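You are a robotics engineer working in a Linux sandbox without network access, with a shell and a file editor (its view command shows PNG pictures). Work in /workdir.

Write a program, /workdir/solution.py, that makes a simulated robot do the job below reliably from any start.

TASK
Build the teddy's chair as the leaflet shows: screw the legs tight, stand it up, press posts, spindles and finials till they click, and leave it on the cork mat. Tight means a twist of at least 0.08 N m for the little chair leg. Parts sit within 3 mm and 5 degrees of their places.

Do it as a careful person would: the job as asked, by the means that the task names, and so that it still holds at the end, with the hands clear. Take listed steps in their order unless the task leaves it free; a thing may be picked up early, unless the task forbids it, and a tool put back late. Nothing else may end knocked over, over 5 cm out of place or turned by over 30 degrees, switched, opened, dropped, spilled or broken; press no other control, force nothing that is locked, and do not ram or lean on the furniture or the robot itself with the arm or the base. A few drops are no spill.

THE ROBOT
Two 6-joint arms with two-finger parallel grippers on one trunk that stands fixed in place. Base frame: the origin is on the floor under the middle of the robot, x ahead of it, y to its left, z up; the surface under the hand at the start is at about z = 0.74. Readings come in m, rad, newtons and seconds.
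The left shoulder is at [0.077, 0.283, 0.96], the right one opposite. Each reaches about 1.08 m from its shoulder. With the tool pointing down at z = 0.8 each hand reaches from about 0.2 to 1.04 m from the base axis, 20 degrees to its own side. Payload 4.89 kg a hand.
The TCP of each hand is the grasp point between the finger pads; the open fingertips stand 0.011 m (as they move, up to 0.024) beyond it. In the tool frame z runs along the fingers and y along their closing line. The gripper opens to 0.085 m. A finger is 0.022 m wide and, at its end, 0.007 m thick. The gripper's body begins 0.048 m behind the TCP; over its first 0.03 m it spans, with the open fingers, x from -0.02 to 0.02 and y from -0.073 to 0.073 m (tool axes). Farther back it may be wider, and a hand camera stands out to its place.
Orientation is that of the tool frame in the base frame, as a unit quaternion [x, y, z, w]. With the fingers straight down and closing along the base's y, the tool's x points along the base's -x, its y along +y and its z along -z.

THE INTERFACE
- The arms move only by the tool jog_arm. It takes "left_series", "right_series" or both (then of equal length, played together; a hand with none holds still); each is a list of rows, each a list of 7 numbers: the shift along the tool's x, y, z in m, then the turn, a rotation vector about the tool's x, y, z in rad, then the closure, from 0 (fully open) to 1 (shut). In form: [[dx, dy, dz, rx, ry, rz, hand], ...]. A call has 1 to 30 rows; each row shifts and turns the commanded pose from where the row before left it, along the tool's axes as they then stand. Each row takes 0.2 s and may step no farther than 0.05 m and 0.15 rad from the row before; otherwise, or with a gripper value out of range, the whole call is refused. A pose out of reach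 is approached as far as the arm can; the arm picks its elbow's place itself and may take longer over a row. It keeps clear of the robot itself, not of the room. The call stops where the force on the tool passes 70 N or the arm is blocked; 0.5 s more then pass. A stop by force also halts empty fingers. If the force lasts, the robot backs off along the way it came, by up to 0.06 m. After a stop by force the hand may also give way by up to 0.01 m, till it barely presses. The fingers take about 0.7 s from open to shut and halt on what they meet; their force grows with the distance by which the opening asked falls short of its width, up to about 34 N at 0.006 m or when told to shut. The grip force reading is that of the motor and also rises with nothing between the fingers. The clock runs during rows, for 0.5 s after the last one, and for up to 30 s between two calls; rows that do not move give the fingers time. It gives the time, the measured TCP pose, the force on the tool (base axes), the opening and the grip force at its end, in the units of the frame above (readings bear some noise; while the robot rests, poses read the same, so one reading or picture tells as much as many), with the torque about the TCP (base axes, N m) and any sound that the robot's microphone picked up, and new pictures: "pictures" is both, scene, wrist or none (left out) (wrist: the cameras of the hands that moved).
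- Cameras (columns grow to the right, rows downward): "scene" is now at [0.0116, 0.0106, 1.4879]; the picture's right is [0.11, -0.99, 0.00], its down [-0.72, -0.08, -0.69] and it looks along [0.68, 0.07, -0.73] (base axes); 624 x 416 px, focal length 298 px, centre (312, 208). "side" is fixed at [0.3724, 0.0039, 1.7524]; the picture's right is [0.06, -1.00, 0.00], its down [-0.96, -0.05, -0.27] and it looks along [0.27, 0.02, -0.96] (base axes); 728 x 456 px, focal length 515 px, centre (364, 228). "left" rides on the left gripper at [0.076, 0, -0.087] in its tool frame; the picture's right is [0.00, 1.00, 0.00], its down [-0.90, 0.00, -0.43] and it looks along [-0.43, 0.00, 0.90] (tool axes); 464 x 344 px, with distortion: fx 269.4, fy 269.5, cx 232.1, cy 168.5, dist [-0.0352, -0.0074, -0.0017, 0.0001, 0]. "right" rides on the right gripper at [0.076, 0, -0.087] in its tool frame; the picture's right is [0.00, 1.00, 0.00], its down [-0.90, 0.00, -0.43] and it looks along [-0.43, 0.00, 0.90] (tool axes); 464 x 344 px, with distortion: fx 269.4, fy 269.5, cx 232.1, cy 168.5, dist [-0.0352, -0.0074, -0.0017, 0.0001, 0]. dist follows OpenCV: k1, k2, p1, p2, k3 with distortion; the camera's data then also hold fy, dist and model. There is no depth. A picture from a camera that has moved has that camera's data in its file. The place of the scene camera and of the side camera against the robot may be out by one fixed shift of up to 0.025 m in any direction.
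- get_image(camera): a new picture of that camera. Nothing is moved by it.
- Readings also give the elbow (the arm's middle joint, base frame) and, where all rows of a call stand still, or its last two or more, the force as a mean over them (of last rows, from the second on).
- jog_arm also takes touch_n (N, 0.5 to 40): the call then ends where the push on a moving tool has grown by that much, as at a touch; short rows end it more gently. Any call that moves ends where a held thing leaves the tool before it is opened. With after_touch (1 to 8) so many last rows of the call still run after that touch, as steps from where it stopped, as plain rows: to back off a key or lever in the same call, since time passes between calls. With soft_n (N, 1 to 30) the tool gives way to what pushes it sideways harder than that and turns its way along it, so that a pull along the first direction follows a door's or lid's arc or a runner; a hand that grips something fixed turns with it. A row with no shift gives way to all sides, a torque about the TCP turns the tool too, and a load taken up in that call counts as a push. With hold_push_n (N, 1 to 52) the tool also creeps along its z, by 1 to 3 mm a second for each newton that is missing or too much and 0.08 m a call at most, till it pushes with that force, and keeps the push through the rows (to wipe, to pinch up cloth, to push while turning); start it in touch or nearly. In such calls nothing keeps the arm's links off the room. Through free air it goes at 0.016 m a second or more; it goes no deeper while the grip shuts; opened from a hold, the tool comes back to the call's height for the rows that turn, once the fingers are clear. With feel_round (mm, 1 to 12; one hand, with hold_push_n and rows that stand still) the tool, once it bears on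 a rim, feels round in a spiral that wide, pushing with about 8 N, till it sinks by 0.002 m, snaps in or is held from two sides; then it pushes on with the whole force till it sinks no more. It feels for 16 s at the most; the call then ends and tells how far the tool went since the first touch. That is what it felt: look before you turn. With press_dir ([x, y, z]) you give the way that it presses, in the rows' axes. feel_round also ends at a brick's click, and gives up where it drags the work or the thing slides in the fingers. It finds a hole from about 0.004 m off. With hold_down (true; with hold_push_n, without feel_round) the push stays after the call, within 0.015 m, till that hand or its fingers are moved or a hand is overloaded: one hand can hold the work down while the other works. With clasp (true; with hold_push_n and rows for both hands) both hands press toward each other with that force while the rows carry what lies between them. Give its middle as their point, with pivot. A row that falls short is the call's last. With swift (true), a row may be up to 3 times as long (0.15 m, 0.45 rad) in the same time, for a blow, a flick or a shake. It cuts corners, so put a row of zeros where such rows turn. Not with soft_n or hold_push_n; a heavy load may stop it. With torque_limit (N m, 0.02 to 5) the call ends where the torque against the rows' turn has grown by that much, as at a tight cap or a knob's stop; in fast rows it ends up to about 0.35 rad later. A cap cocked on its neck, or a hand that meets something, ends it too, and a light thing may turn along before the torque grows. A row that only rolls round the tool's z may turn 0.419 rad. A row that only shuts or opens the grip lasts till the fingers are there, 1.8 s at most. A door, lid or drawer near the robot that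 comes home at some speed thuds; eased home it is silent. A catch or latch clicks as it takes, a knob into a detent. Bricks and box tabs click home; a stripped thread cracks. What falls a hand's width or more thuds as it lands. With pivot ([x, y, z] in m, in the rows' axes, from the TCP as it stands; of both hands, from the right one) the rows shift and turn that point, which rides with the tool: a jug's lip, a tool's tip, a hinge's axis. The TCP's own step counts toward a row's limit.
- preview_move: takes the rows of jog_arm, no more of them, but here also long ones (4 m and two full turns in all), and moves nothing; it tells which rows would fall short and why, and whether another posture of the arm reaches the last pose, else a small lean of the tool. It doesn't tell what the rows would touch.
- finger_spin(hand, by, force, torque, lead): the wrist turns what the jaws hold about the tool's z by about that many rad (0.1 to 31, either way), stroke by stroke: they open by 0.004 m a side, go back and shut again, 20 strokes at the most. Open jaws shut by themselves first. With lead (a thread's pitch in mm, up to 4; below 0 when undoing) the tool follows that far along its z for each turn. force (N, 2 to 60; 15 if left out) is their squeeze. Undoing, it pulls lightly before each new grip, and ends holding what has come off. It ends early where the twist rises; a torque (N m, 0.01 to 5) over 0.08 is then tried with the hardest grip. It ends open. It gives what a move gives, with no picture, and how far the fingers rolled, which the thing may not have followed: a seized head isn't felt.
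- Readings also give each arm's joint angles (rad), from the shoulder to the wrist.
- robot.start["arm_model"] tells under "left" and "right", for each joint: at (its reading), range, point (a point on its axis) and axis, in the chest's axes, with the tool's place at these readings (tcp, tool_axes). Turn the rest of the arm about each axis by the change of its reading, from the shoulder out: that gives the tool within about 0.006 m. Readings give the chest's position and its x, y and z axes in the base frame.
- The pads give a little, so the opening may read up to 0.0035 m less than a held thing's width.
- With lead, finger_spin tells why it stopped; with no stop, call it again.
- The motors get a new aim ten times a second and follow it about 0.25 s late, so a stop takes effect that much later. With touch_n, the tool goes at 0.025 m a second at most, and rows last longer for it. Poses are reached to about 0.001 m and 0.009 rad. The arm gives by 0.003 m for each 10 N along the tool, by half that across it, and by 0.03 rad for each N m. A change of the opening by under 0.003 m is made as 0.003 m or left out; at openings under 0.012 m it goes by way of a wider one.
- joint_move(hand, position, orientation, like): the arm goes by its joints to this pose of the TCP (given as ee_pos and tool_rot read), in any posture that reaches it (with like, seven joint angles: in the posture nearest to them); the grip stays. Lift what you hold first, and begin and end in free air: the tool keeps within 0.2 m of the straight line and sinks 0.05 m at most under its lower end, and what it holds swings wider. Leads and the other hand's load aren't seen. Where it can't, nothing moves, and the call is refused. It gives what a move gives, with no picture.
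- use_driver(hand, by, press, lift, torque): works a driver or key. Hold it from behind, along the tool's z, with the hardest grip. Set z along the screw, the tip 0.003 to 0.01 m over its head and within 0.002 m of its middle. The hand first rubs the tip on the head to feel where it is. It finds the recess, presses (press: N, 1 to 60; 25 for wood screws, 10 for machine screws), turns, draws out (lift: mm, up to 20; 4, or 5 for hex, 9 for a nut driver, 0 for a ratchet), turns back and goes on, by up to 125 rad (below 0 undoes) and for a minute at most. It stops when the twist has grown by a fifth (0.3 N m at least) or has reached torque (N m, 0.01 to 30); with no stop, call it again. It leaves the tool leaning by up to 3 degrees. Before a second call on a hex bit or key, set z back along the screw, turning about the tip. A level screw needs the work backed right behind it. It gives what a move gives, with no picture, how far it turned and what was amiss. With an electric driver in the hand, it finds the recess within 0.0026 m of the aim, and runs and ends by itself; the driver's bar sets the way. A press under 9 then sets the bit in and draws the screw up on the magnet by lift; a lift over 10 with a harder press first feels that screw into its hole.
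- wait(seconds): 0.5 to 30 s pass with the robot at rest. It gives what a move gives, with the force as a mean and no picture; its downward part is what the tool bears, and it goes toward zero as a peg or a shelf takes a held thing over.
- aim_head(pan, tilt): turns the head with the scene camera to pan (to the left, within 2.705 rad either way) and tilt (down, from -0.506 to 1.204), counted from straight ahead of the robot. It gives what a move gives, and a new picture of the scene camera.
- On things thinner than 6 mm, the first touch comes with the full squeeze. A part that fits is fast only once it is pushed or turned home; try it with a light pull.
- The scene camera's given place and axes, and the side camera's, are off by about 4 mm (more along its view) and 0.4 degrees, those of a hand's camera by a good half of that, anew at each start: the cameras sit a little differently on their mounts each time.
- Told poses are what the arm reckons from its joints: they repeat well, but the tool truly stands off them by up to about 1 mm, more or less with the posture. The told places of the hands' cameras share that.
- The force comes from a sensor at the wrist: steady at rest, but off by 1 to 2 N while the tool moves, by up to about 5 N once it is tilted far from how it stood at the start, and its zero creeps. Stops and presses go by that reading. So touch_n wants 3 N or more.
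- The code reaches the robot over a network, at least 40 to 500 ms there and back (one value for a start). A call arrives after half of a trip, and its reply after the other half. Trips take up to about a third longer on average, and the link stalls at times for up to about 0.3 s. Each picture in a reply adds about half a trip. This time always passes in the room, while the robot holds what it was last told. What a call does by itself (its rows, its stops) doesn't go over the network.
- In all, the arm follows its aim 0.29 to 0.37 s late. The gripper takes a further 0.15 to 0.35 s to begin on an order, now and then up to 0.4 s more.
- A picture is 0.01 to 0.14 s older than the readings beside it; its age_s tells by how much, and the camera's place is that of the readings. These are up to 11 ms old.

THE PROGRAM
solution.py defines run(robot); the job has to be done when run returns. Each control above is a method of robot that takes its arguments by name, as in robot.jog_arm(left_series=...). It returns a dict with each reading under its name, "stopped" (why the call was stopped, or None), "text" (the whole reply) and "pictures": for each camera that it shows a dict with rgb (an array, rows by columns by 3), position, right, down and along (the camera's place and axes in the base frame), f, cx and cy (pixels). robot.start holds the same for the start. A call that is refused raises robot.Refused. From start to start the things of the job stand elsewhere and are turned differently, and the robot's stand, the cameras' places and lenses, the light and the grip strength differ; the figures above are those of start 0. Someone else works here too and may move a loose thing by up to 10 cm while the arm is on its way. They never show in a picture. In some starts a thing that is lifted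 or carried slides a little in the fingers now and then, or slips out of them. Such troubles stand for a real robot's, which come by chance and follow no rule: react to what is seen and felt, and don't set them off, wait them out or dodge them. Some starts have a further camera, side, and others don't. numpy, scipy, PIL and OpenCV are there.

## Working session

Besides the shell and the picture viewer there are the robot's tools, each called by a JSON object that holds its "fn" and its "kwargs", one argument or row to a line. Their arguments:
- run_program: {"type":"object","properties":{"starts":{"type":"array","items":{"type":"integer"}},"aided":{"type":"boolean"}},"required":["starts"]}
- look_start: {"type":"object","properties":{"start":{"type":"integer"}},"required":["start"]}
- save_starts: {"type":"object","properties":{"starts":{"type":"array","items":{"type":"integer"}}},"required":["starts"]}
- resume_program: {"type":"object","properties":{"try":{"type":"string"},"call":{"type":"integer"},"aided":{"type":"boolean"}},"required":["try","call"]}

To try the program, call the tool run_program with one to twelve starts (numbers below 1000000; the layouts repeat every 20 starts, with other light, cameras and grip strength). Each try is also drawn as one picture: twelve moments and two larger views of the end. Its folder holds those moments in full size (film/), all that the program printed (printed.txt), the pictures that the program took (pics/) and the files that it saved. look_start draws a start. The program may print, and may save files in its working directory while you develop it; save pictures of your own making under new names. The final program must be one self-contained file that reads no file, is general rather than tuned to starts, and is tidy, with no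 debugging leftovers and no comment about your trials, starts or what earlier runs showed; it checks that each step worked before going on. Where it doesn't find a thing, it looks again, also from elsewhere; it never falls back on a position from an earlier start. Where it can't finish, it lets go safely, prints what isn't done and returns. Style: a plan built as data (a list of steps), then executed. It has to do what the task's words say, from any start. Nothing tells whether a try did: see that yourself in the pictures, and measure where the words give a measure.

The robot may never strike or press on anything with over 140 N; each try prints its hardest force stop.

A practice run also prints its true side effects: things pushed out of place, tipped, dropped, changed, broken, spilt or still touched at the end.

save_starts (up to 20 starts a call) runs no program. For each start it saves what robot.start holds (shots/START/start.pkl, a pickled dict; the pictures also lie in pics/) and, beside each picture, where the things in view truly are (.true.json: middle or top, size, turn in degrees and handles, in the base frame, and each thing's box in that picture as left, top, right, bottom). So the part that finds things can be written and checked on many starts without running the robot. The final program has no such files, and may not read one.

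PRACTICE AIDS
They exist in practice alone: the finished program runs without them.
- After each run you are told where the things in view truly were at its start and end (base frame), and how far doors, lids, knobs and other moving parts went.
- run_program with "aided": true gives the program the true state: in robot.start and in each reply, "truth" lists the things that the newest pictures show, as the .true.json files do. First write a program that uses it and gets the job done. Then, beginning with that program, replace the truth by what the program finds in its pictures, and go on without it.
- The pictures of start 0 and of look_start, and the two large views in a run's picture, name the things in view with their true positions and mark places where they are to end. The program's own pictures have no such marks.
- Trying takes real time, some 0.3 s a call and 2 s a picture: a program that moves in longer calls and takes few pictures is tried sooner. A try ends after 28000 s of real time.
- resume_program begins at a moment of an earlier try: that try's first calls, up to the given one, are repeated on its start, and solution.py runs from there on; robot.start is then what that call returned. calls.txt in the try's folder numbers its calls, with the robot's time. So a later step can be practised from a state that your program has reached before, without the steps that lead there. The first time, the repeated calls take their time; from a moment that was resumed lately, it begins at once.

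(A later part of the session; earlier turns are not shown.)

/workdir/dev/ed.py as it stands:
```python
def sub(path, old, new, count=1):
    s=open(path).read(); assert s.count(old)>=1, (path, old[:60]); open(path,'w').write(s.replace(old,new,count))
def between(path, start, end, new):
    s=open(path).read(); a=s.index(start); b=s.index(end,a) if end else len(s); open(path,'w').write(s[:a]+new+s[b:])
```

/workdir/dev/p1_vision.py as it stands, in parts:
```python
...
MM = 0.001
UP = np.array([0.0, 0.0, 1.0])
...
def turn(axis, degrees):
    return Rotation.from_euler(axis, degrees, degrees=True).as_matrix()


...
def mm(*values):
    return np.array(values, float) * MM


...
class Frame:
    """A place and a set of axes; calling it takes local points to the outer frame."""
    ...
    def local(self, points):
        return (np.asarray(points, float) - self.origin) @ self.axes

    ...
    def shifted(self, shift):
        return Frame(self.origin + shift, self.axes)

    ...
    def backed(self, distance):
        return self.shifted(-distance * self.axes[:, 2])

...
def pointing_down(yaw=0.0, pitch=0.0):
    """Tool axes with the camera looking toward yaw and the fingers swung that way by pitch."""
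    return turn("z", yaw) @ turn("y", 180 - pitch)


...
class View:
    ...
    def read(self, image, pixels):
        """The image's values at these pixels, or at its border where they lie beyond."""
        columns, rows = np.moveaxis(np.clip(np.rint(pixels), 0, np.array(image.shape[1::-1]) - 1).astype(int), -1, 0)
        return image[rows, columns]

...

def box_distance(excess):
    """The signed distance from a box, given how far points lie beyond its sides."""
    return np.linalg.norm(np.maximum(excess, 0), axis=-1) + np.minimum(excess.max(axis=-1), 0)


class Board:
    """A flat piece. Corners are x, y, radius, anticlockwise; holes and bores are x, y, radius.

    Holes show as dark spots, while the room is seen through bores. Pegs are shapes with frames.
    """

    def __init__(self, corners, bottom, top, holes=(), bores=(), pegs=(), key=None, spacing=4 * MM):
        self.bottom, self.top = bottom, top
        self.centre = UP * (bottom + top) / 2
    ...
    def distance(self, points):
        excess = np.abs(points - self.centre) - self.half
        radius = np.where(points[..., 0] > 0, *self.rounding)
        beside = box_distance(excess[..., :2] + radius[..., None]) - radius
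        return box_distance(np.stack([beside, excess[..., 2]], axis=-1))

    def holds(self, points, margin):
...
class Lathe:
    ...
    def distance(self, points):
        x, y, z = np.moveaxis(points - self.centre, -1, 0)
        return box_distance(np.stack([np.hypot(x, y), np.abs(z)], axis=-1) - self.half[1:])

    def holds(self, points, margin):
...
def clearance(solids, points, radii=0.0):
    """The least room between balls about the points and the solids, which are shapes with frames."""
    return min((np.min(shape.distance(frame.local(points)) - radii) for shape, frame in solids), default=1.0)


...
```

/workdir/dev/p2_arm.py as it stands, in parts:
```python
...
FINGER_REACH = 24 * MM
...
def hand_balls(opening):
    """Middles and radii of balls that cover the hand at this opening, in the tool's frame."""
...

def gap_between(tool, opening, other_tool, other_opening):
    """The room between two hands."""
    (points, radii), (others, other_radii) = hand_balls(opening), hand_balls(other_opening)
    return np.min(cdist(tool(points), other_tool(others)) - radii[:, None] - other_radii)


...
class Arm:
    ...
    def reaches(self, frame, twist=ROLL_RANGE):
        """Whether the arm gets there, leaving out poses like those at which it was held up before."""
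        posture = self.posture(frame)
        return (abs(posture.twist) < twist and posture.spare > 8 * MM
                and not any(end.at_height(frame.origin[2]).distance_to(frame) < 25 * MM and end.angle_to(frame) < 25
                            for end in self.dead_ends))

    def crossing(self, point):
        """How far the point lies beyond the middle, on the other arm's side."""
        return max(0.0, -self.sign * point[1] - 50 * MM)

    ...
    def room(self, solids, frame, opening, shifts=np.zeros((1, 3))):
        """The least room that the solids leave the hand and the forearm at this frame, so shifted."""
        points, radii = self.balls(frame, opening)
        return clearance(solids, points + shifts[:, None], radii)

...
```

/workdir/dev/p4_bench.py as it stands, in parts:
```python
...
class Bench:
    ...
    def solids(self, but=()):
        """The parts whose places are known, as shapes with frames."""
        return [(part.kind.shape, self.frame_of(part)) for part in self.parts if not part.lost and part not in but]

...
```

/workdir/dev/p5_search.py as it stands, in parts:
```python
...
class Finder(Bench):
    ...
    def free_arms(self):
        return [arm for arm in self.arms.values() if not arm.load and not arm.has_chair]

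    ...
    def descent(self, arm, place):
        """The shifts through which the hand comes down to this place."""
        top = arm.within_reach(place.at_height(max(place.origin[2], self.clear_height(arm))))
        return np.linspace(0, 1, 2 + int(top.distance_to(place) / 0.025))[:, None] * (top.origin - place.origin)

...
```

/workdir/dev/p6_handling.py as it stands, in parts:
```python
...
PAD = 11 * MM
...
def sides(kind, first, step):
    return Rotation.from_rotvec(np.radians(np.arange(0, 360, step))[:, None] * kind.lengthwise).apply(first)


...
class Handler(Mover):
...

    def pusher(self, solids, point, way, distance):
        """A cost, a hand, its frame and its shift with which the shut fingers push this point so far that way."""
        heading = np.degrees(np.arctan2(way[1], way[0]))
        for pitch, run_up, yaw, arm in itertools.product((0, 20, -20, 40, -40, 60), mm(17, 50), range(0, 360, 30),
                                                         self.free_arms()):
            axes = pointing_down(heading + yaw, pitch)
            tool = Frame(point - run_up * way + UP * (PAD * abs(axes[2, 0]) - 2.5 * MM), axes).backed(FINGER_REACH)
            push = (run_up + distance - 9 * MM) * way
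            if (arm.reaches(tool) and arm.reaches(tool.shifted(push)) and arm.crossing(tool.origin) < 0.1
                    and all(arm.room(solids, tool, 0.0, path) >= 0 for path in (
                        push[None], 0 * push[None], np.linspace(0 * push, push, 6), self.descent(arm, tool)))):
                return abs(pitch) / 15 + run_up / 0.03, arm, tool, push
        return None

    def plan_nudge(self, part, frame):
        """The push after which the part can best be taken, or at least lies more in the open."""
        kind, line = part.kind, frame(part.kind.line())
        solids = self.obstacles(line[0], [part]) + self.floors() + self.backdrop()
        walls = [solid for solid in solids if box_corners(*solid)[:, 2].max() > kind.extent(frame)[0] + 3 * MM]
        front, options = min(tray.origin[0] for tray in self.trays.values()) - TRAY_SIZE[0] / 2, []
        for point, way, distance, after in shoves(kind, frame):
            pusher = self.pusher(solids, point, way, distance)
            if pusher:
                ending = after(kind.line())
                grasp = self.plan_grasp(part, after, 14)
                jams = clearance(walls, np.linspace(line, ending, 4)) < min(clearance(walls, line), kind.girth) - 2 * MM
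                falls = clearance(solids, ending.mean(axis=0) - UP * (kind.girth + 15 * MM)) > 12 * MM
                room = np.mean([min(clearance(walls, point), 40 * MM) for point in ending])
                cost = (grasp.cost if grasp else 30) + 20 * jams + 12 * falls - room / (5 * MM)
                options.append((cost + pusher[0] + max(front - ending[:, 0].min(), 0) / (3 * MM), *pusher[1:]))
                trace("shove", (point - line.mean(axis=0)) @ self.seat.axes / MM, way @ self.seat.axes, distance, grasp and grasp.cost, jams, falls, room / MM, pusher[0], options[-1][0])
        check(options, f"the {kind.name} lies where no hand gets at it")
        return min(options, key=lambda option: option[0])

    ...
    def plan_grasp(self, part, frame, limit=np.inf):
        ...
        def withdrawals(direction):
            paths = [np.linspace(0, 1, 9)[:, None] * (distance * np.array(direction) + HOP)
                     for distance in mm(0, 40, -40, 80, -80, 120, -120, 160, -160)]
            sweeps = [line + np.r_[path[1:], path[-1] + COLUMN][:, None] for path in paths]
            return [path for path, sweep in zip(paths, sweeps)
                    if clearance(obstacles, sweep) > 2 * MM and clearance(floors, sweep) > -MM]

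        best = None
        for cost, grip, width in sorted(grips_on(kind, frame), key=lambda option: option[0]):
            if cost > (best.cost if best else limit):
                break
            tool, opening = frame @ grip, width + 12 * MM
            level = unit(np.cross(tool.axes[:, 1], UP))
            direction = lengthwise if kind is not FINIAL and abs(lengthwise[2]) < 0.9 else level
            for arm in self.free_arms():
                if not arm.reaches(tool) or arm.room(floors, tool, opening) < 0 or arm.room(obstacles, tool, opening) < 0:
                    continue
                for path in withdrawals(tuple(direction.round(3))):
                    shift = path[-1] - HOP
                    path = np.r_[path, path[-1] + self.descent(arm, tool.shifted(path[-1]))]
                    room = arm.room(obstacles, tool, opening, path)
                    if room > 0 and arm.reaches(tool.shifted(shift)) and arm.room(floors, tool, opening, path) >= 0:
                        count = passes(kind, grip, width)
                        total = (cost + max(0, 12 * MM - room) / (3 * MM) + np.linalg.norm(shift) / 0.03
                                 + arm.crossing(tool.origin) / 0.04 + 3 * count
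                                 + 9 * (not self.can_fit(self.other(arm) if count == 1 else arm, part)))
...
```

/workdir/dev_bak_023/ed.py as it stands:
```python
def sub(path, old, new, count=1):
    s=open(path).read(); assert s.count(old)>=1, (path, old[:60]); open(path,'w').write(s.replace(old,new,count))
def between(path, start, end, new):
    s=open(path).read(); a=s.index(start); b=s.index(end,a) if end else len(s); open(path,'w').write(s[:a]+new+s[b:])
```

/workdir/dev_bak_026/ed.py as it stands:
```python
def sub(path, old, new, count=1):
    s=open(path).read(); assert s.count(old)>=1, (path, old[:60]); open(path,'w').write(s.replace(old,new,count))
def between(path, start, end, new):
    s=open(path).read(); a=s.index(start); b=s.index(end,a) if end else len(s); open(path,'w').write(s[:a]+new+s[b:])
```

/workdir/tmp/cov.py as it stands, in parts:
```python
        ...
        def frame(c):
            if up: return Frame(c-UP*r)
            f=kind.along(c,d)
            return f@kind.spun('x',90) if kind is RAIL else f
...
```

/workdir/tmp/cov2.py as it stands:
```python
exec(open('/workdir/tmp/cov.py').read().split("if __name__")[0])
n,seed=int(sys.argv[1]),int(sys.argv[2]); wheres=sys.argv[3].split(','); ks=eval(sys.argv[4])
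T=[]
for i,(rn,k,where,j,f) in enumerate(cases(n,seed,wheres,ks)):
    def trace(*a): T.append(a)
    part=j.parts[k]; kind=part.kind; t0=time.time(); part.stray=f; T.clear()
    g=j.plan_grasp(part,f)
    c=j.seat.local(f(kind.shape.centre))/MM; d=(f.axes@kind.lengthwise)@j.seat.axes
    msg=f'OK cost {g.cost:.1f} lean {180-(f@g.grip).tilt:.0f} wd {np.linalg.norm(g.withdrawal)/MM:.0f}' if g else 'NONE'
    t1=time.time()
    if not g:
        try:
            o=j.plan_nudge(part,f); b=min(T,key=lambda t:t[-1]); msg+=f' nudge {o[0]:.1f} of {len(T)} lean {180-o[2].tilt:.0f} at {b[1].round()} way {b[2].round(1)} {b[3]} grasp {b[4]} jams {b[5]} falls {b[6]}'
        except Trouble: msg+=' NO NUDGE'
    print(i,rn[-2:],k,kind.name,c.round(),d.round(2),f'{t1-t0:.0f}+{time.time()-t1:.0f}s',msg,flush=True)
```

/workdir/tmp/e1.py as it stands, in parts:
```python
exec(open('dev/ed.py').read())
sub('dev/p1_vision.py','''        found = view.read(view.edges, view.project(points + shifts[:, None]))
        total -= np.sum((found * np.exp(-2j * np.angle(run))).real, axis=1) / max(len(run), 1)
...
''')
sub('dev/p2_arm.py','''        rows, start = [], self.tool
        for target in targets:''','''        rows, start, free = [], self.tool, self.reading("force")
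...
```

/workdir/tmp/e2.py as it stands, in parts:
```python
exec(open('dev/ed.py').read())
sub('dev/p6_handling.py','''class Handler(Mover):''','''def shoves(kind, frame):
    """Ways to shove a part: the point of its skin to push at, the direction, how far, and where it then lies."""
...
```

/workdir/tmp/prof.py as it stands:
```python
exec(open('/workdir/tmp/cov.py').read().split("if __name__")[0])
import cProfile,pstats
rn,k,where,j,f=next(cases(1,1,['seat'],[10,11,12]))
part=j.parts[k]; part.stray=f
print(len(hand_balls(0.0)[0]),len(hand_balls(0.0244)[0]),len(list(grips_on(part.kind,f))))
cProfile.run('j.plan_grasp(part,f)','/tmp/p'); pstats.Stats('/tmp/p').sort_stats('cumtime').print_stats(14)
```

```bash
cd /workdir && pkill -f cov2.py; cat > tmp/e3.py <<'E'
exec(open('dev/ed.py').read())
between('dev/p1_vision.py','def box_distance','class Board','''def box_distance(first, second):
    """The signed distance from a rectangle, given how far points lie beyond two of its sides."""
    return np.hypot(np.maximum(first, 0), np.maximum(second, 0)) + np.minimum(np.maximum(first, second), 0)


''')
sub('dev/p1_vision.py','''        excess = np.abs(points - self.centre) - self.half
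        radius = np.where(points[..., 0] > 0, *self.rounding)
        beside = box_distance(excess[..., :2] + radius[..., None]) - radius
        return box_distance(np.stack([beside, excess[..., 2]], axis=-1))
''','''        excess = np.abs(points - self.centre) - self.half
        radius = np.where(points[..., 0] > 0, *self.rounding)
        return box_distance(box_distance(excess[..., 0] + radius, excess[..., 1] + radius) - radius, excess[..., 2])
''')
sub('dev/p1_vision.py','''        x, y, z = np.moveaxis(points - self.centre, -1, 0)
        return box_distance(np.stack([np.hypot(x, y), np.abs(z)], axis=-1) - self.half[1:])
''','''        return box_distance(np.hypot(points[..., 0], points[..., 1]) - self.half[0],
                            np.abs(points[..., 2] - self.centre[2]) - self.half[2])
''')
sub('dev/p2_arm.py','''def gap_between(''','''def fingers_fit(solids, tools, openings):
    """For many frames of the tool at once, whether the ends of the fingers are clear of the solids."""
    ends = [tool(hand_balls(opening)[0][hand_balls(opening)[1] == MM]) for tool, opening in zip(tools, openings)]
    clear = np.min([shape.distance(frame.local(np.concatenate(ends))) for shape, frame in solids], axis=0) > MM
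    return np.logical_and.reduceat(clear, np.cumsum([0, *map(len, ends[:-1])]))


def gap_between(''') if False else None
sub('dev/p6_handling.py','''            tool, opening = frame @ grip, width + 12 * MM
''','''            tool, opening = frame @ grip, width + 12 * MM
            if not hand_fits(floors + obstacles, tool, opening):
                continue
''')
sub('dev/p6_handling.py','''                if not arm.reaches(tool) or arm.room(floors, tool, opening) < 0 or arm.room(obstacles, tool, opening) < 0:
                    continue
                for path in withdrawals(tuple(direction.round(3))):''','''                for path in withdrawals(tuple(direction.round(3))) if arm.reaches(tool) else ():''')
sub('dev/p2_arm.py','''def gap_between(''','''def hand_fits(solids, tool, opening):
    points, radii = hand_balls(opening)
    return all(clearance([solid], tool(points), radii) >= 0 for solid in solids)


def gap_between(''')
between('dev/p6_handling.py','''    def pusher(self''','''    def plan_nudge''','''    def pusher(self, solids, point, way, distance):
        """A cost, a hand, its frame and its shift with which the shut fingers push this point so far that way."""
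        heading = np.degrees(np.arctan2(way[1], way[0]))
        leans = sorted(itertools.product((0, 20, -20, 40, -40, 60), (0, 15, -15, 30, -30)), key=np.linalg.norm)
        for (pitch, roll), run_up, yaw in itertools.product(leans, mm(17, 50), range(0, 360, 30)):
            axes = pointing_down(heading + yaw, pitch) @ turn("x", roll)
            rise = np.abs(axes[2]) @ [PAD, 7 * MM, 0] - 2.5 * MM
            tool = Frame(point - run_up * way + UP * rise, axes).backed(FINGER_REACH)
            push = (run_up + distance - 9 * MM) * way
            if all(hand_fits(solids, tool.shifted(shift), 0.0) for shift in np.linspace(push, 0 * push, 6)):
                for arm in sorted(self.free_arms(), key=lambda arm: arm.crossing(tool.origin)):
                    if (arm.reaches(tool) and arm.reaches(tool.shifted(push))
                            and arm.room(solids, tool, 0.0, np.r_[[push], self.descent(arm, tool)]) >= 0):
                        return np.hypot(pitch, roll) / 15 + run_up / 0.03, arm, tool, push
        return None

''')
E
python3 tmp/e3.py; python3 tmp/prof.py | cut -c1-140 | head -14; (timeout 500 python3 tmp/cov2.py 16 1 seat "[10,11,12]" > tmp/c1.txt 2>&1 &) ; timeout 500 python3 tmp/cov2.py 16 2 seat "[13,14,15]" > tmp/c2.txt 2>&1; sleep 5; cat tmp/c1.txt tmp/c2.txt
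```

```text
293 369 6468
Fri Jan  1 15:36:37 2027    /tmp/p

         982474 function calls (980126 primitive calls) in 1.789 seconds

   Ordered by: cumulative time
   List reduced from 141 to 14 due to restriction <14>

   ncalls  tottime  percall  cumtime  percall filename:lineno(function)
        1    0.000    0.000    1.789    1.789 {built-in method builtins.exec}
        1    0.000    0.000    1.788    1.788 <string>:1(<module>)
        1    0.012    0.012    1.788    1.788 <string>:864(plan_grasp)
     6468    0.006    0.000    1.437    0.000 <string>:544(hand_fits)
     6468    0.005    0.000    1.429    0.000 {built-in method builtins.all}
0 25 11 spindle [  5. -24.   6.] [-0.36  0.93  0.  ] 2+28s NONE nudge 15.1 of 13 lean 20 at [-29.  59.  -0.] way [0.9 0.4 0. ] 0.04 grasp 20.77129932572999 jams False falls False
1 21 10 spindle [-59.  45.   6.] [0.98 0.19 0.  ] 10+0s OK cost 7.4 lean 0 wd 80
2 25 10 spindle [-29.  -2.   6.] [-0.35  0.94  0.  ] 2+33s NONE nudge 8.1 of 15 lean 20 at [-8. 36. -0.] way [-0.9 -0.3  0. ] 0.04 grasp 13.133951841229825 jams False falls False
0 28 13 top rail [-29.  22.   9.] [-0.54 -0.84  0.  ] 1+0s OK cost 25.6 lean 75 wd 160
1 23 14 finial [-9. 24. 13.] [0. 0. 1.] 2+0s OK cost 16.0 lean 15 wd 0
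2 32 15 finial [-14. -44.  13.] [0. 0. 1.] 1+0s OK cost 17.3 lean 15 wd 40
3 27 15 finial [-51. -55.  13.] [0. 0. 1.] 2+0s OK cost 17.2 lean 30 wd 40
4 25 15 finial [ 19. -13.   9.] [-0.82  0.58  0.  ] 0+5s NONE nudge 25.4 of 8 lean 36 at [ 3.  7. -0.] way [-0.4 -0.9  0. ] 0.018000000000000002 grasp None jams False falls False
5 25 15 finial [51. 16.  9.] [ 1.   -0.06  0.  ] 0+3s NONE NO NUDGE
6 21 15 finial [43. 29. 13.] [0. 0. 1.] 1+3s NONE NO NUDGE
7 25 15 finial [52. 47. 13.] [0. 0. 1.] 1+3s NONE NO NUDGE
8 28 14 finial [-22. -52.  13.] [0. 0. 1.] 1+3s NONE NO NUDGE
9 28 14 finial [16. 30. 13.] [0. 0. 1.] 1+6s NONE nudge 23.5 of 3 lean 30 at [-1. -8.  0.] way [0.1 1.  0. ] 0.018000000000000002 grasp 27.940117588020385 jams False falls False
10 25 14 finial [ 1. 61.  9.] [0.46 0.89 0.  ] 1+6s NONE nudge 19.0 of 3 lean 42 at [-3. -7. -0.] way [0.4 0.9 0. ] 0.018000000000000002 grasp 22.690500397333487 jams False falls False
11 32 14 finial [-60. -29.   9.] [0.91 0.41 0.  ] 1+22s NONE nudge -2.7 of 16 lean 0 at [ 5.  6. -0.] way [-0.7 -0.8  0. ] 0.04 grasp 4.3825 jams False falls False
12 21 13 top rail [-64.  46.   9.] [ 0.7  -0.72  0.  ] 0+0s OK cost 5.0 lean 0 wd 0
13 25 13 top rail [-59. -15.   9.] [ 0.71 -0.71  0.  ] 2+0s OK cost 10.6 lean 45 wd 40
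14 32 14 finial [ 15. -30.   9.] [ 0.39 -0.92  0.  ] 1+5s NONE nudge 25.4 of 5 lean 30 at [ 5.  6. -0.] way [-0.7 -0.8  0. ] 0.018000000000000002 grasp None jams False falls False
15 23 13 top rail [ 8. 38.  9.] [-0.28 -0.96  0.  ] 1+0s OK cost 17.7 lean 60 wd 160
```

```bash
cd /workdir && pkill -f cov2.py; python3 - <<'E'
exec(open('dev/ed.py').read())
sub('dev/p6_handling.py','(0, 20, -20, 40, -40, 60), (0, 15','(0, 20, -20, 40, -40, 60, 75), (0, 15')
sub('dev/p6_handling.py','leans, mm(17, 50), range','leans, mm(17, 50, 90), range')
E
(timeout 570 python3 tmp/cov2.py 16 1 seat "[10,11,12]" > tmp/c1.txt 2>&1 &) ; timeout 570 python3 tmp/cov2.py 40 2 seat "[13,14,15]" > tmp/c2.txt 2>&1; sleep 5; cat tmp/c1.txt tmp/c2.txt | cut -c1-200
```

```text
0 25 11 spindle [  5. -24.   6.] [-0.36  0.93  0.  ] 2+32s NONE nudge 15.1 of 13 lean 20 at [-29.  59.  -0.] way [0.9 0.4 0. ] 0.04 grasp 20.77129932572999 jams False falls False
1 21 10 spindle [-59.  45.   6.] [0.98 0.19 0.  ] 10+0s OK cost 7.4 lean 0 wd 80
2 25 10 spindle [-29.  -2.   6.] [-0.35  0.94  0.  ] 2+39s NONE nudge 8.1 of 16 lean 20 at [-8. 36. -0.] way [-0.9 -0.3  0. ] 0.04 grasp 13.133951841229825 jams False falls False
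3 28 12 spindle [-26. -48.   6.] [-0.48  0.88  0.  ] 5+0s OK cost 15.3 lean 50 wd 120
4 23 12 spindle [-50.  17.   6.] [1.   0.01 0.  ] 3+0s OK cost 4.7 lean 0 wd 0
5 23 11 spindle [-76. -19.   6.] [-0.82  0.57  0.  ] 12+0s OK cost 9.1 lean 0 wd 40
6 23 10 spindle [37. 21.  6.] [0.7  0.72 0.  ] 2+40s NONE nudge 2.4 of 18 lean 0 at [-29. -23.  -0.] way [ 0.7 -0.7  0. ] 0.018000000000000002 grasp 7.689156540144385 jams False falls False
7 23 12 spindle [ 2. 49.  6.] [ 1.   -0.03  0.  ] 2+19s NONE nudge 28.0 of 9 lean 20 at [-73.   2.  -0.] way [ 1. -0.  0.] 0.018000000000000002 grasp None jams False falls False
8 25 12 spindle [ 37. -43.   6.] [0.07 1.   0.  ] 5+0s OK cost 12.1 lean 15 wd 120
9 23 10 spindle [-26. -51.   6.] [-0.65  0.76  0.  ] 6+0s OK cost 16.2 lean 46 wd 120
10 28 11 spindle [18. 43.  6.] [ 0.42 -0.91  0.  ] 4+0s OK cost 16.6 lean 50 wd 120
11 32 10 spindle [ 51. -11.   6.] [ 1.   -0.04  0.  ] 11+0s OK cost 7.7 lean 0 wd 0
12 32 10 spindle [ 46. -54.   6.] [-0.9  -0.45  0.  ] 10+0s OK cost 9.8 lean 19 wd 120
0 28 13 top rail [-29.  22.   9.] [-0.54 -0.84  0.  ] 1+0s OK cost 25.6 lean 75 wd 160
1 23 14 finial [-9. 24. 13.] [0. 0. 1.] 2+0s OK cost 16.0 lean 15 wd 0
2 32 15 finial [-14. -44.  13.] [0. 0. 1.] 1+0s OK cost 17.3 lean 15 wd 40
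3 27 15 finial [-51. -55.  13.] [0. 0. 1.] 2+0s OK cost 17.2 lean 30 wd 40
4 25 15 finial [ 19. -13.   9.] [-0.82  0.58  0.  ] 0+7s NONE nudge 25.4 of 8 lean 36 at [ 3.  7. -0.] way [-0.4 -0.9  0. ] 0.018000000000000002 grasp None jams False falls False
5 25 15 finial [51. 16.  9.] [ 1.   -0.06  0.  ] 1+5s NONE NO NUDGE
6 21 15 finial [43. 29. 13.] [0. 0. 1.] 1+5s NONE NO NUDGE
7 25 15 finial [52. 47. 13.] [0. 0. 1.] 1+5s NONE NO NUDGE
8 28 14 finial [-22. -52.  13.] [0. 0. 1.] 1+8s NONE nudge 25.3 of 2 lean 77 at [-8.  1.  0.] way [ 1.  -0.1  0. ] 0.04 grasp 23.479984585076906 jams False falls False
9 28 14 finial [16. 30. 13.] [0. 0. 1.] 1+11s NONE nudge 23.5 of 5 lean 30 at [-1. -8.  0.] way [0.1 1.  0. ] 0.018000000000000002 grasp 27.940117588020385 jams False falls False
10 25 14 finial [ 1. 61.  9.] [0.46 0.89 0.  ] 0+11s NONE nudge 5.1 of 7 lean 76 at [ 3.  7. -0.] way [-0.4 -0.9  0. ] 0.04 grasp 6.550200228642744 jams False falls False
11 32 14 finial [-60. -29.   9.] [0.91 0.41 0.  ] 0+23s NONE nudge -2.7 of 16 lean 0 at [ 5.  6. -0.] way [-0.7 -0.8  0. ] 0.04 grasp 4.3825 jams False falls False
12 21 13 top rail [-64.  46.   9.] [ 0.7  -0.72  0.  ] 1+0s OK cost 5.0 lean 0 wd 0
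13 25 13 top rail [-59. -15.   9.] [ 0.71 -0.71  0.  ] 2+0s OK cost 10.6 lean 45 wd 40
14 32 14 finial [ 15. -30.   9.] [ 0.39 -0.92  0.  ] 1+7s NONE nudge 25.4 of 6 lean 30 at [ 5.  6. -0.] way [-0.7 -0.8  0. ] 0.018000000000000002 grasp None jams False falls False
15 23 13 top rail [ 8. 38.  9.] [-0.28 -0.96  0.  ] 1+0s OK cost 17.7 lean 60 wd 160
16 27 13 top rail [-6. 24.  9.] [-0.08 -1.    0.  ] 0+0s OK cost 17.7 lean 60 wd 160
17 32 15 finial [40. 45.  9.] [ 0.97 -0.26  0.  ] 0+6s NONE nudge 54.4 of 2 lean 76 at [-1.  8. -0.] way [ 0.1 -1.   0. ] 0.018000000000000002 grasp None jams True falls False
18 25 14 finial [14. 65. 13.] [0. 0. 1.] 2+0s OK cost 20.2 lean 30 wd 40
19 27 14 finial [-4. 45. 13.] [0. 0. 1.] 1+12s NONE nudge 16.1 of 4 lean 75 at [3. 7. 0.] way [-0.4 -0.9  0. ] 0.018000000000000002 grasp 16.457564107788368 jams False falls False
20 22 15 finial [41. -3.  9.] [ 0.58 -0.82  0.  ] 0+6s NONE nudge 51.7 of 3 lean 36 at [-5.  6. -0.] way [ 0.6 -0.8  0. ] 0.018000000000000002 grasp None jams True falls False
21 28 14 finial [-32.  45.   9.] [0.35 0.94 0.  ] 1+0s OK cost 13.0 lean 12 wd 40
22 32 13 top rail [31. 66.  9.] [0.17 0.98 0.  ] 1+0s OK cost 9.6 lean 15 wd 120
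23 28 13 top rail [-10. -29.   9.] [ 0.66 -0.75  0.  ] 0+0s OK cost 25.1 lean 75 wd 80
24 32 14 finial [-63. -75.   9.] [-0.97  0.23  0.  ] 2+0s OK cost 17.4 lean 50 wd 40
25 25 15 finial [30. 57. 13.] [0. 0. 1.] 1+10s NONE nudge 28.7 of 5 lean 75 at [3. 7. 0.] way [-0.4 -0.9  0. ] 0.04 grasp None jams False falls False
26 22 13 top rail [-33.  -4.   9.] [-1.    0.03  0.  ] 0+0s OK cost 5.6 lean 15 wd 0
27 25 14 finial [ -3. -45.   9.] [-0.04 -1.    0.  ] 0+0s OK cost 12.9 lean 12 wd 40
28 32 13 top rail [-20.  24.   9.] [-1.    0.09  0.  ] 1+10s NONE nudge 7.2 of 14 lean 0 at [-84.   8.   0.] way [ 1.  -0.1  0. ] 0.04 grasp 12.399999999999995 jams False falls False
29 32 15 finial [-52.  57.   9.] [ 0.17 -0.99  0.  ] 1+15s NONE nudge 8.9 of 7 lean 40 at [ 1. -8. -0.] way [-0.1  1.   0. ] 0.018000000000000002 grasp 8.093264058701592 jams False falls False
30 22 13 top rail [-43. -20.   9.] [-0.49 -0.87  0.  ] 1+22s NONE nudge 3.8 of 17 lean 0 at [-26. -72.   0.] way [-0.9  0.5  0. ] 0.04 grasp 11.268119641003512 jams False falls False
31 28 13 top rail [-59.  17.   9.] [ 0.03 -1.    0.  ] 2+0s OK cost 9.0 lean 0 wd 40
32 22 14 finial [  3. -11.   9.] [ 0.58 -0.82  0.  ] 0+0s OK cost 10.9 lean 12 wd 0
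33 22 14 finial [ 46. -41.  13.] [0. 0. 1.] 1+5s NONE NO NUDGE
34 27 15 finial [-29. -11.  13.] [0. 0. 1.] 1+0s OK cost 3.2 lean 0 wd 0
35 25 13 top rail [-23. -45.   9.] [ 0.56 -0.83  0.  ] 2+0s OK cost 17.7 lean 60 wd 160
36 32 15 finial [ 47. -13.  13.] [0. 0. 1.] 1+6s NONE NO NUDGE
37 22 15 finial [-20.  49.  13.] [0. 0. 1.] 2+0s OK cost 17.7 lean 15 wd 40
38 23 13 top rail [ -1. -60.   9.] [ 0.54 -0.84  0.  ] 2+0s OK cost 13.7 lean 45 wd 120
39 32 13 top rail [-2. 63.  9.] [0.62 0.79 0.  ] 1+0s OK cost 14.3 lean 45 wd 120
```

```bash
cd /workdir && ls && wc -l dev/p[0-9]*.py dev/devtools.py && cat dev/build.sh && cat tmp/tail.py
```

```text
__pycache__
dev
dev_bak_022
dev_bak_023
dev_bak_026
pics
runs
shots
solution.py
start0
tmp
   508 dev/p1_vision.py
   304 dev/p2_arm.py
   177 dev/p3_parts.py
   221 dev/p4_bench.py
   171 dev/p4z_scan.py
   121 dev/p5_search.py
    87 dev/p5z_mover.py
   415 dev/p6_handling.py
   226 dev/p7_fitting.py
   203 dev/p8_job.py
   144 dev/devtools.py
  2577 total
#!/bin/bash
# build.sh [statefile] [tail.py]
cd /workdir
{ cat dev/p[0-9]*.py dev/devtools.py; if [ -n "$1" ]; then echo "STATE = $(cat $1)"; else echo "STATE = None"; fi; [ -n "$2" ] && cat $2; } > solution.py
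python3 -m py_compile solution.py && echo built
def _setup(job):
    import zlib
    seed = zlib.crc32(np.asarray(job.body.robot.start["pictures"]["scene"]["rgb"]).tobytes()) + 2
    rng = np.random.default_rng(seed)
    ks = [rng.integers(0, 4), rng.integers(4, 13), rng.integers(13, 16)]
    DEV["drops"] = {int(k): float(rng.uniform(0.05, 0.95)) for k in ks}
    k = int(rng.choice([k for k in (0, 1, 2, 3, 4, 5, 6, 7, 10, 11, 12) if k not in ks]))
    DEV["slides"] = {k: float(rng.uniform(5, 20 if k in (6, 7) else 36))}
    note("DROPS", DEV["drops"], "SLIDES", DEV["slides"])
DEV["setup"] = _setup
```

```bash
cd /workdir && cat dev/p8_job.py && cat dev/devtools.py
```

```text
# ---------------------------------------------------------------- moving the whole chair

ELBOW_UP = [0.0, 0.0, 0.0, 1.8, 1.8, 1.57, 0.0]
HAND_LEVEL = [0.0, 0.0, 0.0, 2.0, 0.4, -1.57, 1.57]
LEVEL_STATION = np.array([0.55, 0.35, PARKING_HEIGHT])
SEAT_EDGE = mm(45, 0, -9)


class Job(Fitter):
    """Moves and turns the chair, looks it over, and puts things right after trouble."""

    def draw_near(self):
        """Brings the seat nearer where the left arm could not work at all of its holes."""
        arm, place = self.left, self.seat
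        far = min(self.parts[:4], key=lambda leg: arm.spare_reach(place(leg.home.origin)))
        hover = place @ far.home @ LEG.grip.raised(LEG.lead + 25 * MM)
        shift = arm.within_reach(hover, 12 * MM).origin - hover.origin
        if np.linalg.norm(shift) < 3 * MM:
            return
        check(self.take_by_leg(arm, self.parts[0], 40), "the hand did not get a good hold of a leg")
        self.carry_chair(arm, self.seat.shifted(shift), 8 * MM)
        self.release_chair(arm)

    def standing_place(self):
        """Where on the mat both arms reach the standing chair, its back toward the robot."""
        shifts = grid(60 * MM, 60 * MM, 0, step=5 * MM)
        places = []
        for yaw in range(145, 190, 5):
            chair = Frame.level(self.mat.origin + UP * (LEG_SHAPE.top + SEAT_THICKNESS), yaw)
            spare = np.min([self.arms[part.hand].spare_reach(
                chair(part.home.origin) + UP * (part.kind.hold + part.kind.lead + 22 * MM) + shifts)
                for part in self.parts[4:]], axis=0)
            merit = self.border(chair, shifts) + 3 * np.minimum(spare - 14 * MM, 0) - abs(yaw - 165) * 0.2 * MM
            places.append((merit.max(), chair.shifted(shifts[np.argmax(merit)])))
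        return max(places, key=lambda place: place[0])[1]

    def lift_by_leg(self, hanging):
        """The right hand takes the upturned chair by a front leg and brings it to this frame."""
        arm, options = self.right, []
        for leg, side, change in itertools.product(self.parts[0:3:2], (90, -90), (0, -360)):
            yaw = np.degrees(np.arctan2(*leg.home.origin[1::-1])) + side
            change += (hanging.yaw - self.seat.yaw) % 360
            grip = Frame(leg.home(LEG.grip.origin), pointing_down(yaw))
            start, end = (arm.posture(seat @ grip) for seat in (self.seat, hanging))
            twists = start.twist, start.twist + change + wrap(end.twist - start.twist - change)
            options.append((np.abs(twists).max() + 180 * (min(start.spare, end.spare) < 10 * MM), leg, yaw, change))
        worst, leg, yaw, change = min(options, key=lambda option: option[0])
        log("hang", worst, yaw, change)
        check(self.take_by_leg(arm, leg, yaw), "the hand did not get a good hold of a leg")
        self.left.swing_to(Frame(LEVEL_STATION, pointing_down(-20, 90) @ turn("z", 90)), HAND_LEVEL)
        self.lift_chair(arm, 30 * MM)
        start = self.seat.at_height(hanging.origin[2])
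        arm.move(*[Frame.level(start.origin + share * (hanging.origin - start.origin), start.yaw + share * change)
                   @ arm.held.inverse() for share in np.linspace(0, 1, 7)], pace=0.025)

    def stand_up(self):
        """The right hand lifts the chair by a leg; the left takes the seat's edge and turns it over."""
        left, right = self.left, self.right
        if not self.standing:
            chair = self.place = self.standing_place()
            hanging = chair.at_height(0.88)
            self.lift_by_leg(hanging)
            edge = Frame(hanging(SEAT_EDGE), pointing_down(chair.yaw - 180, 90) @ turn("z", 90))
            left.aim_opening(60 * MM)
            left.move(edge.backed(0.1).at_height(PARKING_HEIGHT), edge.backed(0.1))
            left.look(); truth()
            check(not right.is_empty, "the right hand lost the chair")
            left.move(edge, pace=0.02)
            check(abs(left.grip(0) - SEAT_THICKNESS) < 2.5 * MM, "the left hand did not get hold of the seat")
            log("grip", left.opening, left.reading("force"), right.reading("force")); truth()
            left.has_chair, left.held, right.has_chair = True, edge.inverse() @ hanging @ OTHER_FACE, False
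            right.grip(45 * MM)
            right.back_off(80 * MM)
            self.park(right)
            left.move(edge.at_height(0.93), pace=0.02)
            left.play([left.row(spin=(0, 0, np.pi / 20))] * 20)
            log("rolled", left.opening); truth()
            above = (chair @ left.held.inverse()).raised(10 * MM)
            left.move(above, pace=0.02)
            left.settle(above, tolerance=MM)
            self.standing = True
            self.lower_chair(left, chair)
            self.release_chair(left)
            self.swing_upright(left)
        self.find_seat(right)

    def swing_upright(self, arm):
        """Brings the level hand back to its usual posture."""
        rolled = 90 * np.sign(arm.tool.axes[2, 1] * (pointing_down(0, 90) @ turn("z", 90))[2, 1])
        arm.move(arm.tool.at_height(max(PARKING_HEIGHT, self.skyline() + 0.1)),
                 Frame(LEVEL_STATION, pointing_down(-20, 90) @ turn("z", rolled)))
        arm.swing_to(Frame([0.5, 0.5, PARKING_HEIGHT], pointing_down()), ELBOW_UP)

    def inspect(self):
        """Sees that the chair stands in its place on the mat, and takes the hands clear."""
        self.find_seat(self.left)
        if not self.is_in_place():
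            self.put_chair_back()
            self.find_seat(self.left)
        self.park(self.left)
        truth()
        check(self.border(self.seat)[0] > 0, "the chair does not stand on the mat")

    def recover(self):
        """Takes stock after trouble and gets the hands clear; a chair held at rest stays held."""
        for arm in sorted(self.arms.values(), key=lambda arm: bool(arm.load or arm.has_chair)):
            arm.rest()
            arm.misses += 1
            if arm.load and arm.is_empty:
                arm.load.stray, arm.load.lost, arm.load = self.frame_of(arm.load), True, None
            if arm.has_chair:
                chair = arm.tool @ arm.held
                if self.standing and not arm.is_empty and arm.tool.tilt > 170 and chair.distance_to(self.seat) < 8 * MM:
                    continue
                self.seat = Frame.level(chair.origin, chair.yaw).at_height(self.seat.origin[2])
                if not arm.is_empty:
                    arm.lower_to(TABLE, pace=3 * MM)
                arm.has_chair = False
            self.withdraw(arm)

    def withdraw(self, arm):
        if not arm.load and arm.closure > 0.99:
            arm.grip(arm.opening + 14 * MM)
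        if abs(arm.tool.tilt - 90) < 20:
            arm.back_off(90 * MM)
            self.swing_upright(arm)
        elif not arm.load and arm.tool.tilt < 170:
            arm.back_off(70 * MM)
        if self.seat and self.clear_height(arm) > arm.tool.origin[2]:
            arm.move(arm.tool.raised(20 * MM), arm.within_reach(arm.tool.at_height(self.clear_height(arm))), pace=0.015)

    def stand_down(self):
        """Puts down whatever the hands have, and takes them clear."""
        for arm in self.arms.values():
            if arm.load:
                self.lay_aside(arm)
        if self.chair_holder():
            self.put_chair_back()
        for arm in self.arms.values():
            self.park(arm)


# ---------------------------------------------------------------- the plan

Step = namedtuple("Step", "name action arguments")
ATTEMPTS = 10


def make_plan(job):
    ways = {LEG: ("screw in", job.screw_in), ARMREST: ("put on", job.thread_on), RAIL: ("put on", job.lay_on)}
    fitting = []
    for number, part in enumerate(job.parts, 1):
        verb, action = ways.get(part.kind, ("press in", job.press_in))
        fitting.append(Step(f"{verb} part {number} ({part.kind.name})", action, (part,)))
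    return [
        Step("find the mat and the trays", job.survey, ()),
        Step("set up the right camera", job.calibrate, ("right",)),
        Step("find the right tray", job.find_tray, ("right",)),
        Step("set up the left camera", job.calibrate, ("left",)),
        Step("find the left tray", job.find_tray, ("left",)),
        fitting[0],
        Step("bring the seat within reach", job.draw_near, ()),
        *fitting[1:4],
        Step("stand the chair up", job.stand_up, ()),
        *fitting[4:],
        Step("look the chair over", job.inspect, ()),
    ]


def carry_out(job, step, troubled=False):
    """Tries the step until it has worked; tells whether it did."""
    for arm in job.arms.values():
        arm.dead_ends = []
    for _ in range(ATTEMPTS):
        try:
            if troubled:
                job.recover()
            step.action(*step.arguments)
            return True
        except Trouble as trouble:
            troubled = True
            print(f"{step.name}: {trouble}")
            log("TROUBLE"); truth(wide=True)
    return False


def run(robot):
    job = Job(robot)
    plan = make_plan(job)
    start = restore(job)
    for index, step in enumerate(plan):
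        if index < start: continue
        DEV["index"] = index
        log("STEP", index, step.name)
        if not carry_out(job, step):
            carry_out(job, Step("let go", job.stand_down, ()), troubled=True)
            print("Not done:", "; ".join(step.name for step in plan[index:]))
            return
        checkpoint(index + 1)
        if index >= DEV.get("last", 99): return
    print("The chair is built and stands on the mat.")


import pickle, time
np.set_printoptions(precision=2, suppress=True, linewidth=250, legacy="1.25")
DEV = {"job": None, "calls": 0, "truth": [], "t0": time.time()}
_print = print
def note(*a): _print(*a, file=open("log.txt", "a"))
def print(*a, **k):
    _print(*a, **k)
    if not k: note(*a)
def log(*a):
    j = DEV["job"]
    note(f"#{DEV['calls']} t={j.body.readings['time_s']}", *a)
def trace(*a):
    print(f"#{DEV['calls']}", *a, file=open("trace.txt", "a"))
def _c(t): return np.array(t.get("centre", t.get("top")))
def truth(arm=None, wide=False):
    j = DEV["job"]
    if "truth" not in j.body.robot.start: return
    if arm is not None:
        f = arm.tool @ arm.held; sh = arm.load.kind.shape
        c = f([0, 0, (sh.top + sh.bottom + (8 * MM if arm.load.kind is RAIL else 0)) / 2])
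        near = [t for t in DEV["truth"] if np.linalg.norm(_c(t) - c) < 0.04 and t["name"].split()[-1] == arm.load.kind.name.split()[-1]]
        seat = [t for t in DEV["truth"] if "seat" in t["name"]]
        note("    TRUEHELD", [((_c(t) - c) @ arm.tool.axes / MM, t.get("tilt")) for t in near], "seat", [((_c(t) - j.seat.origin) / MM, round(wrap(t["yaw"] + 90 - j.seat.yaw, 180), 1), t.get("tilt")) for t in seat])
        return
    r = j.body.do("get_image", camera="scene")
    c = j.seat.origin
    note("    TRUE", [(t["name"].split()[-1], [int(round(v*1000)) for v in _c(t)], t["yaw"], t.get("tilt")) for t in r["truth"] if wide or (np.hypot(*(_c(t)-c)[:2]) < 0.15 and (j.parts[-1].fitted or t["name"].split()[-1] in ("seat", "mat")))])
_do = Body.do
def _counted(self, control, **kw):
    DEV["calls"] += 1
    r = _do(self, control, **kw)
    if r.get("truth"): DEV["truth"] = r["truth"]
    for l in r["text"].split("\n"):
        if any(w in l.lower() for w in ("sound", "click", "thud", "crack", "heard", "slid", "left the")): log("TEXT", l[:200])
    return r
Body.do = _counted
_look = Arm.look
def _saved(self, *a, **k):
    v = _look(self, *a, **k)
    pickle.dump({"side": self.side, "picture": self.body.readings["pictures"][self.side], "tool": (self.tool.origin, self.tool.axes), "mount": (self.mount.origin, self.mount.axes), "opening": self.opening, "truth": DEV["truth"], "tag": DEV.get("tag"), "state": _state()}, open(f"v{DEV['calls']:04d}.pkl", "wb"))
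    return v
Arm.look = _saved
def _plain(x):
    if isinstance(x, Frame): return ("F", x.origin.tolist(), x.axes.tolist())
    if isinstance(x, np.ndarray): return ("A", x.tolist())
    if isinstance(x, Part): return ("P", DEV["job"].parts.index(x))
    if isinstance(x, dict): return {k: _plain(v) for k, v in x.items()}
    if isinstance(x, list): return [_plain(v) for v in x]
    if isinstance(x, (np.floating, np.integer, np.bool_)): return x.item()
    return x
def _back(x):
    if isinstance(x, tuple) and x and x[0] == "F": return Frame(x[1], x[2])
    if isinstance(x, tuple) and x and x[0] == "A": return np.array(x[1])
    if isinstance(x, tuple) and x and x[0] == "P": return DEV["job"].parts[x[1]]
    if isinstance(x, dict): return {k: _back(v) for k, v in x.items()}
    if isinstance(x, list): return [_back(v) for v in x]
    return x
def _true_of(part, near=None):
    j = DEV["job"]
    word = {"short post": "arm post"}.get(part.kind.name, part.kind.name)
    T = [t for t in DEV["truth"] if word in t["name"]]
    others = [j.frame_of(p)(p.kind.shape.centre) for p in j.parts if p.kind is part.kind and p is not part]
    return [t for t in T if all(np.linalg.norm(_c(t) - o) > 0.012 for o in others)]
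def true_part(part, frame):
    if "truth" not in DEV["job"].body.robot.start: return
    if frame is None:
        DEV["job"].body.do("get_image", camera="scene")
        T = _true_of(part) or DEV.get("seen", {}).get(part.kind.name, [])
        if T: note("    TRUELOST", DEV["job"].parts.index(part), T[0])
        return
    c = frame(part.kind.shape.centre + UP * 4 * MM * (part.kind is RAIL))
    note("    TRUEPART", [((_c(t) - c) / MM, t["yaw"], t.get("tilt")) for t in _true_of(part) if np.linalg.norm(_c(t) - c) < 0.05], "mine", c / MM, frame.axes @ part.kind.lengthwise, round(frame.tilt))
_suspects, _about = Finder.suspects, Finder.look_about
def _tagged_suspects(self, part):
    DEV["hunting"], DEV["seen"] = part, {}
    try: return _suspects(self, part)
    finally: DEV["hunting"] = None
def _tagged_about(self, arm, place):
    part = DEV.get("hunting")
    DEV["tag"] = ("wide", self.parts.index(part)) if part else None
    try:
        v = _about(self, arm, place)
        if part and _true_of(part): DEV["seen"][part.kind.name] = _true_of(part)
        return v
    finally: DEV["tag"] = None
Finder.suspects, Finder.look_about = _tagged_suspects, _tagged_about
_carry, _move = Bench.carry, Arm.move
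def _carrying(self, arm, target):
    DEV["carrying"] = arm
    try: _carry(self, arm, target)
    finally: DEV["carrying"] = None
def _dropping(self, *stops, **kw):
    """DEV["drops"]: part index -> share of the way to the chair at which the hand lets go"""
    j = DEV["job"]; k = j.parts.index(self.load) if self.load else None
    if DEV.get("carrying") is not self or k not in DEV.get("drops", {}): return _move(self, *stops, **kw)
    share = DEV["drops"].pop(k)
    stops = [self.tool, *stops]
    rows = sum((self.rows(a, b) for a, b in zip(stops, stops[1:])), [])
    n = min(len(rows), int(share * (len(rows) + 1)))
    opened = 1 - (self.opening + 0.012) / 0.085
    rows = (rows + [self.row()] * 4)[:n + 4]
    rows = rows[:max(n - 1, 0)] + [r[:6] + [opened] for r in rows[max(n - 1, 0):]]
    log("INJECT", k, share, n)
    if len(rows) > 30: self.body.do("jog_arm", **{self.side + "_series": rows[:-20]}); rows = rows[-20:]
    self.body.do("jog_arm", **{self.side + "_series": rows})
    self.body.do("jog_arm", **{self.side + "_series": [self.row()[:6] + [opened]] * 4})
    self.body.do("jog_arm", **{self.side + "_series": [self.row()]})
    raise Trouble("DEV drop")
Bench.carry, Arm.move = _carrying, _dropping
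_pick, _grip, _hold = Handler.pick, Arm.grip, Arm.take_hold
def _sliding_pick(self, part):
    """DEV["slides"]: part index -> mm by which the hand takes the rod too high"""
    DEV["slide"] = DEV.get("slides", {}).pop(self.parts.index(part), 0) * MM
    try: _pick(self, part)
    finally: DEV["slide"] = 0
def _sliding_grip(self, opening):
    if DEV.get("slide") and opening == 0:
        self.slide(UP * DEV["slide"], 0.01); log("INJECT slide", DEV["slide"])
        _grip(self, 0); return next(p for p in DEV["job"].parts if not p.fitted).kind.width
    return _grip(self, opening)
def _sliding_hold(self, part, frame, grip):
    _hold(self, part, frame.raised(DEV.get("slide", 0)), grip)
Handler.pick, Arm.grip, Arm.take_hold = _sliding_pick, _sliding_grip, _sliding_hold
def _fields(o, skip): return {k: _plain(v) for k, v in vars(o).items() if k not in skip}
def _state():
    j = DEV["job"]
    return {"job": _fields(j, ("body", "left", "right", "arms", "parts")), "left": _fields(j.left, ("body",)), "right": _fields(j.right, ("body",)),
            "parts": [_fields(p, ("kind", "slot", "home", "tray")) for p in j.parts]}
def _load(job, state):
    DEV["job"] = job
    for o, d in [(job, state["job"]), (job.left, state["left"]), (job.right, state["right"]), *zip(job.parts, state["parts"])]:
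        for k, v in d.items(): setattr(o, k, _back(v))
def checkpoint(index):
    open(f"state_{DEV['calls']:04d}.txt", "w").write(repr((DEV["calls"], index, _state())))
def restore(job):
    DEV["job"] = job
    if "setup" in DEV: DEV["setup"](job)
    if STATE is None: return 0
    DEV["calls"], index, state = STATE
    _load(job, state)
    if job.standing and job.place is None: job.place = job.seat
    return index
```

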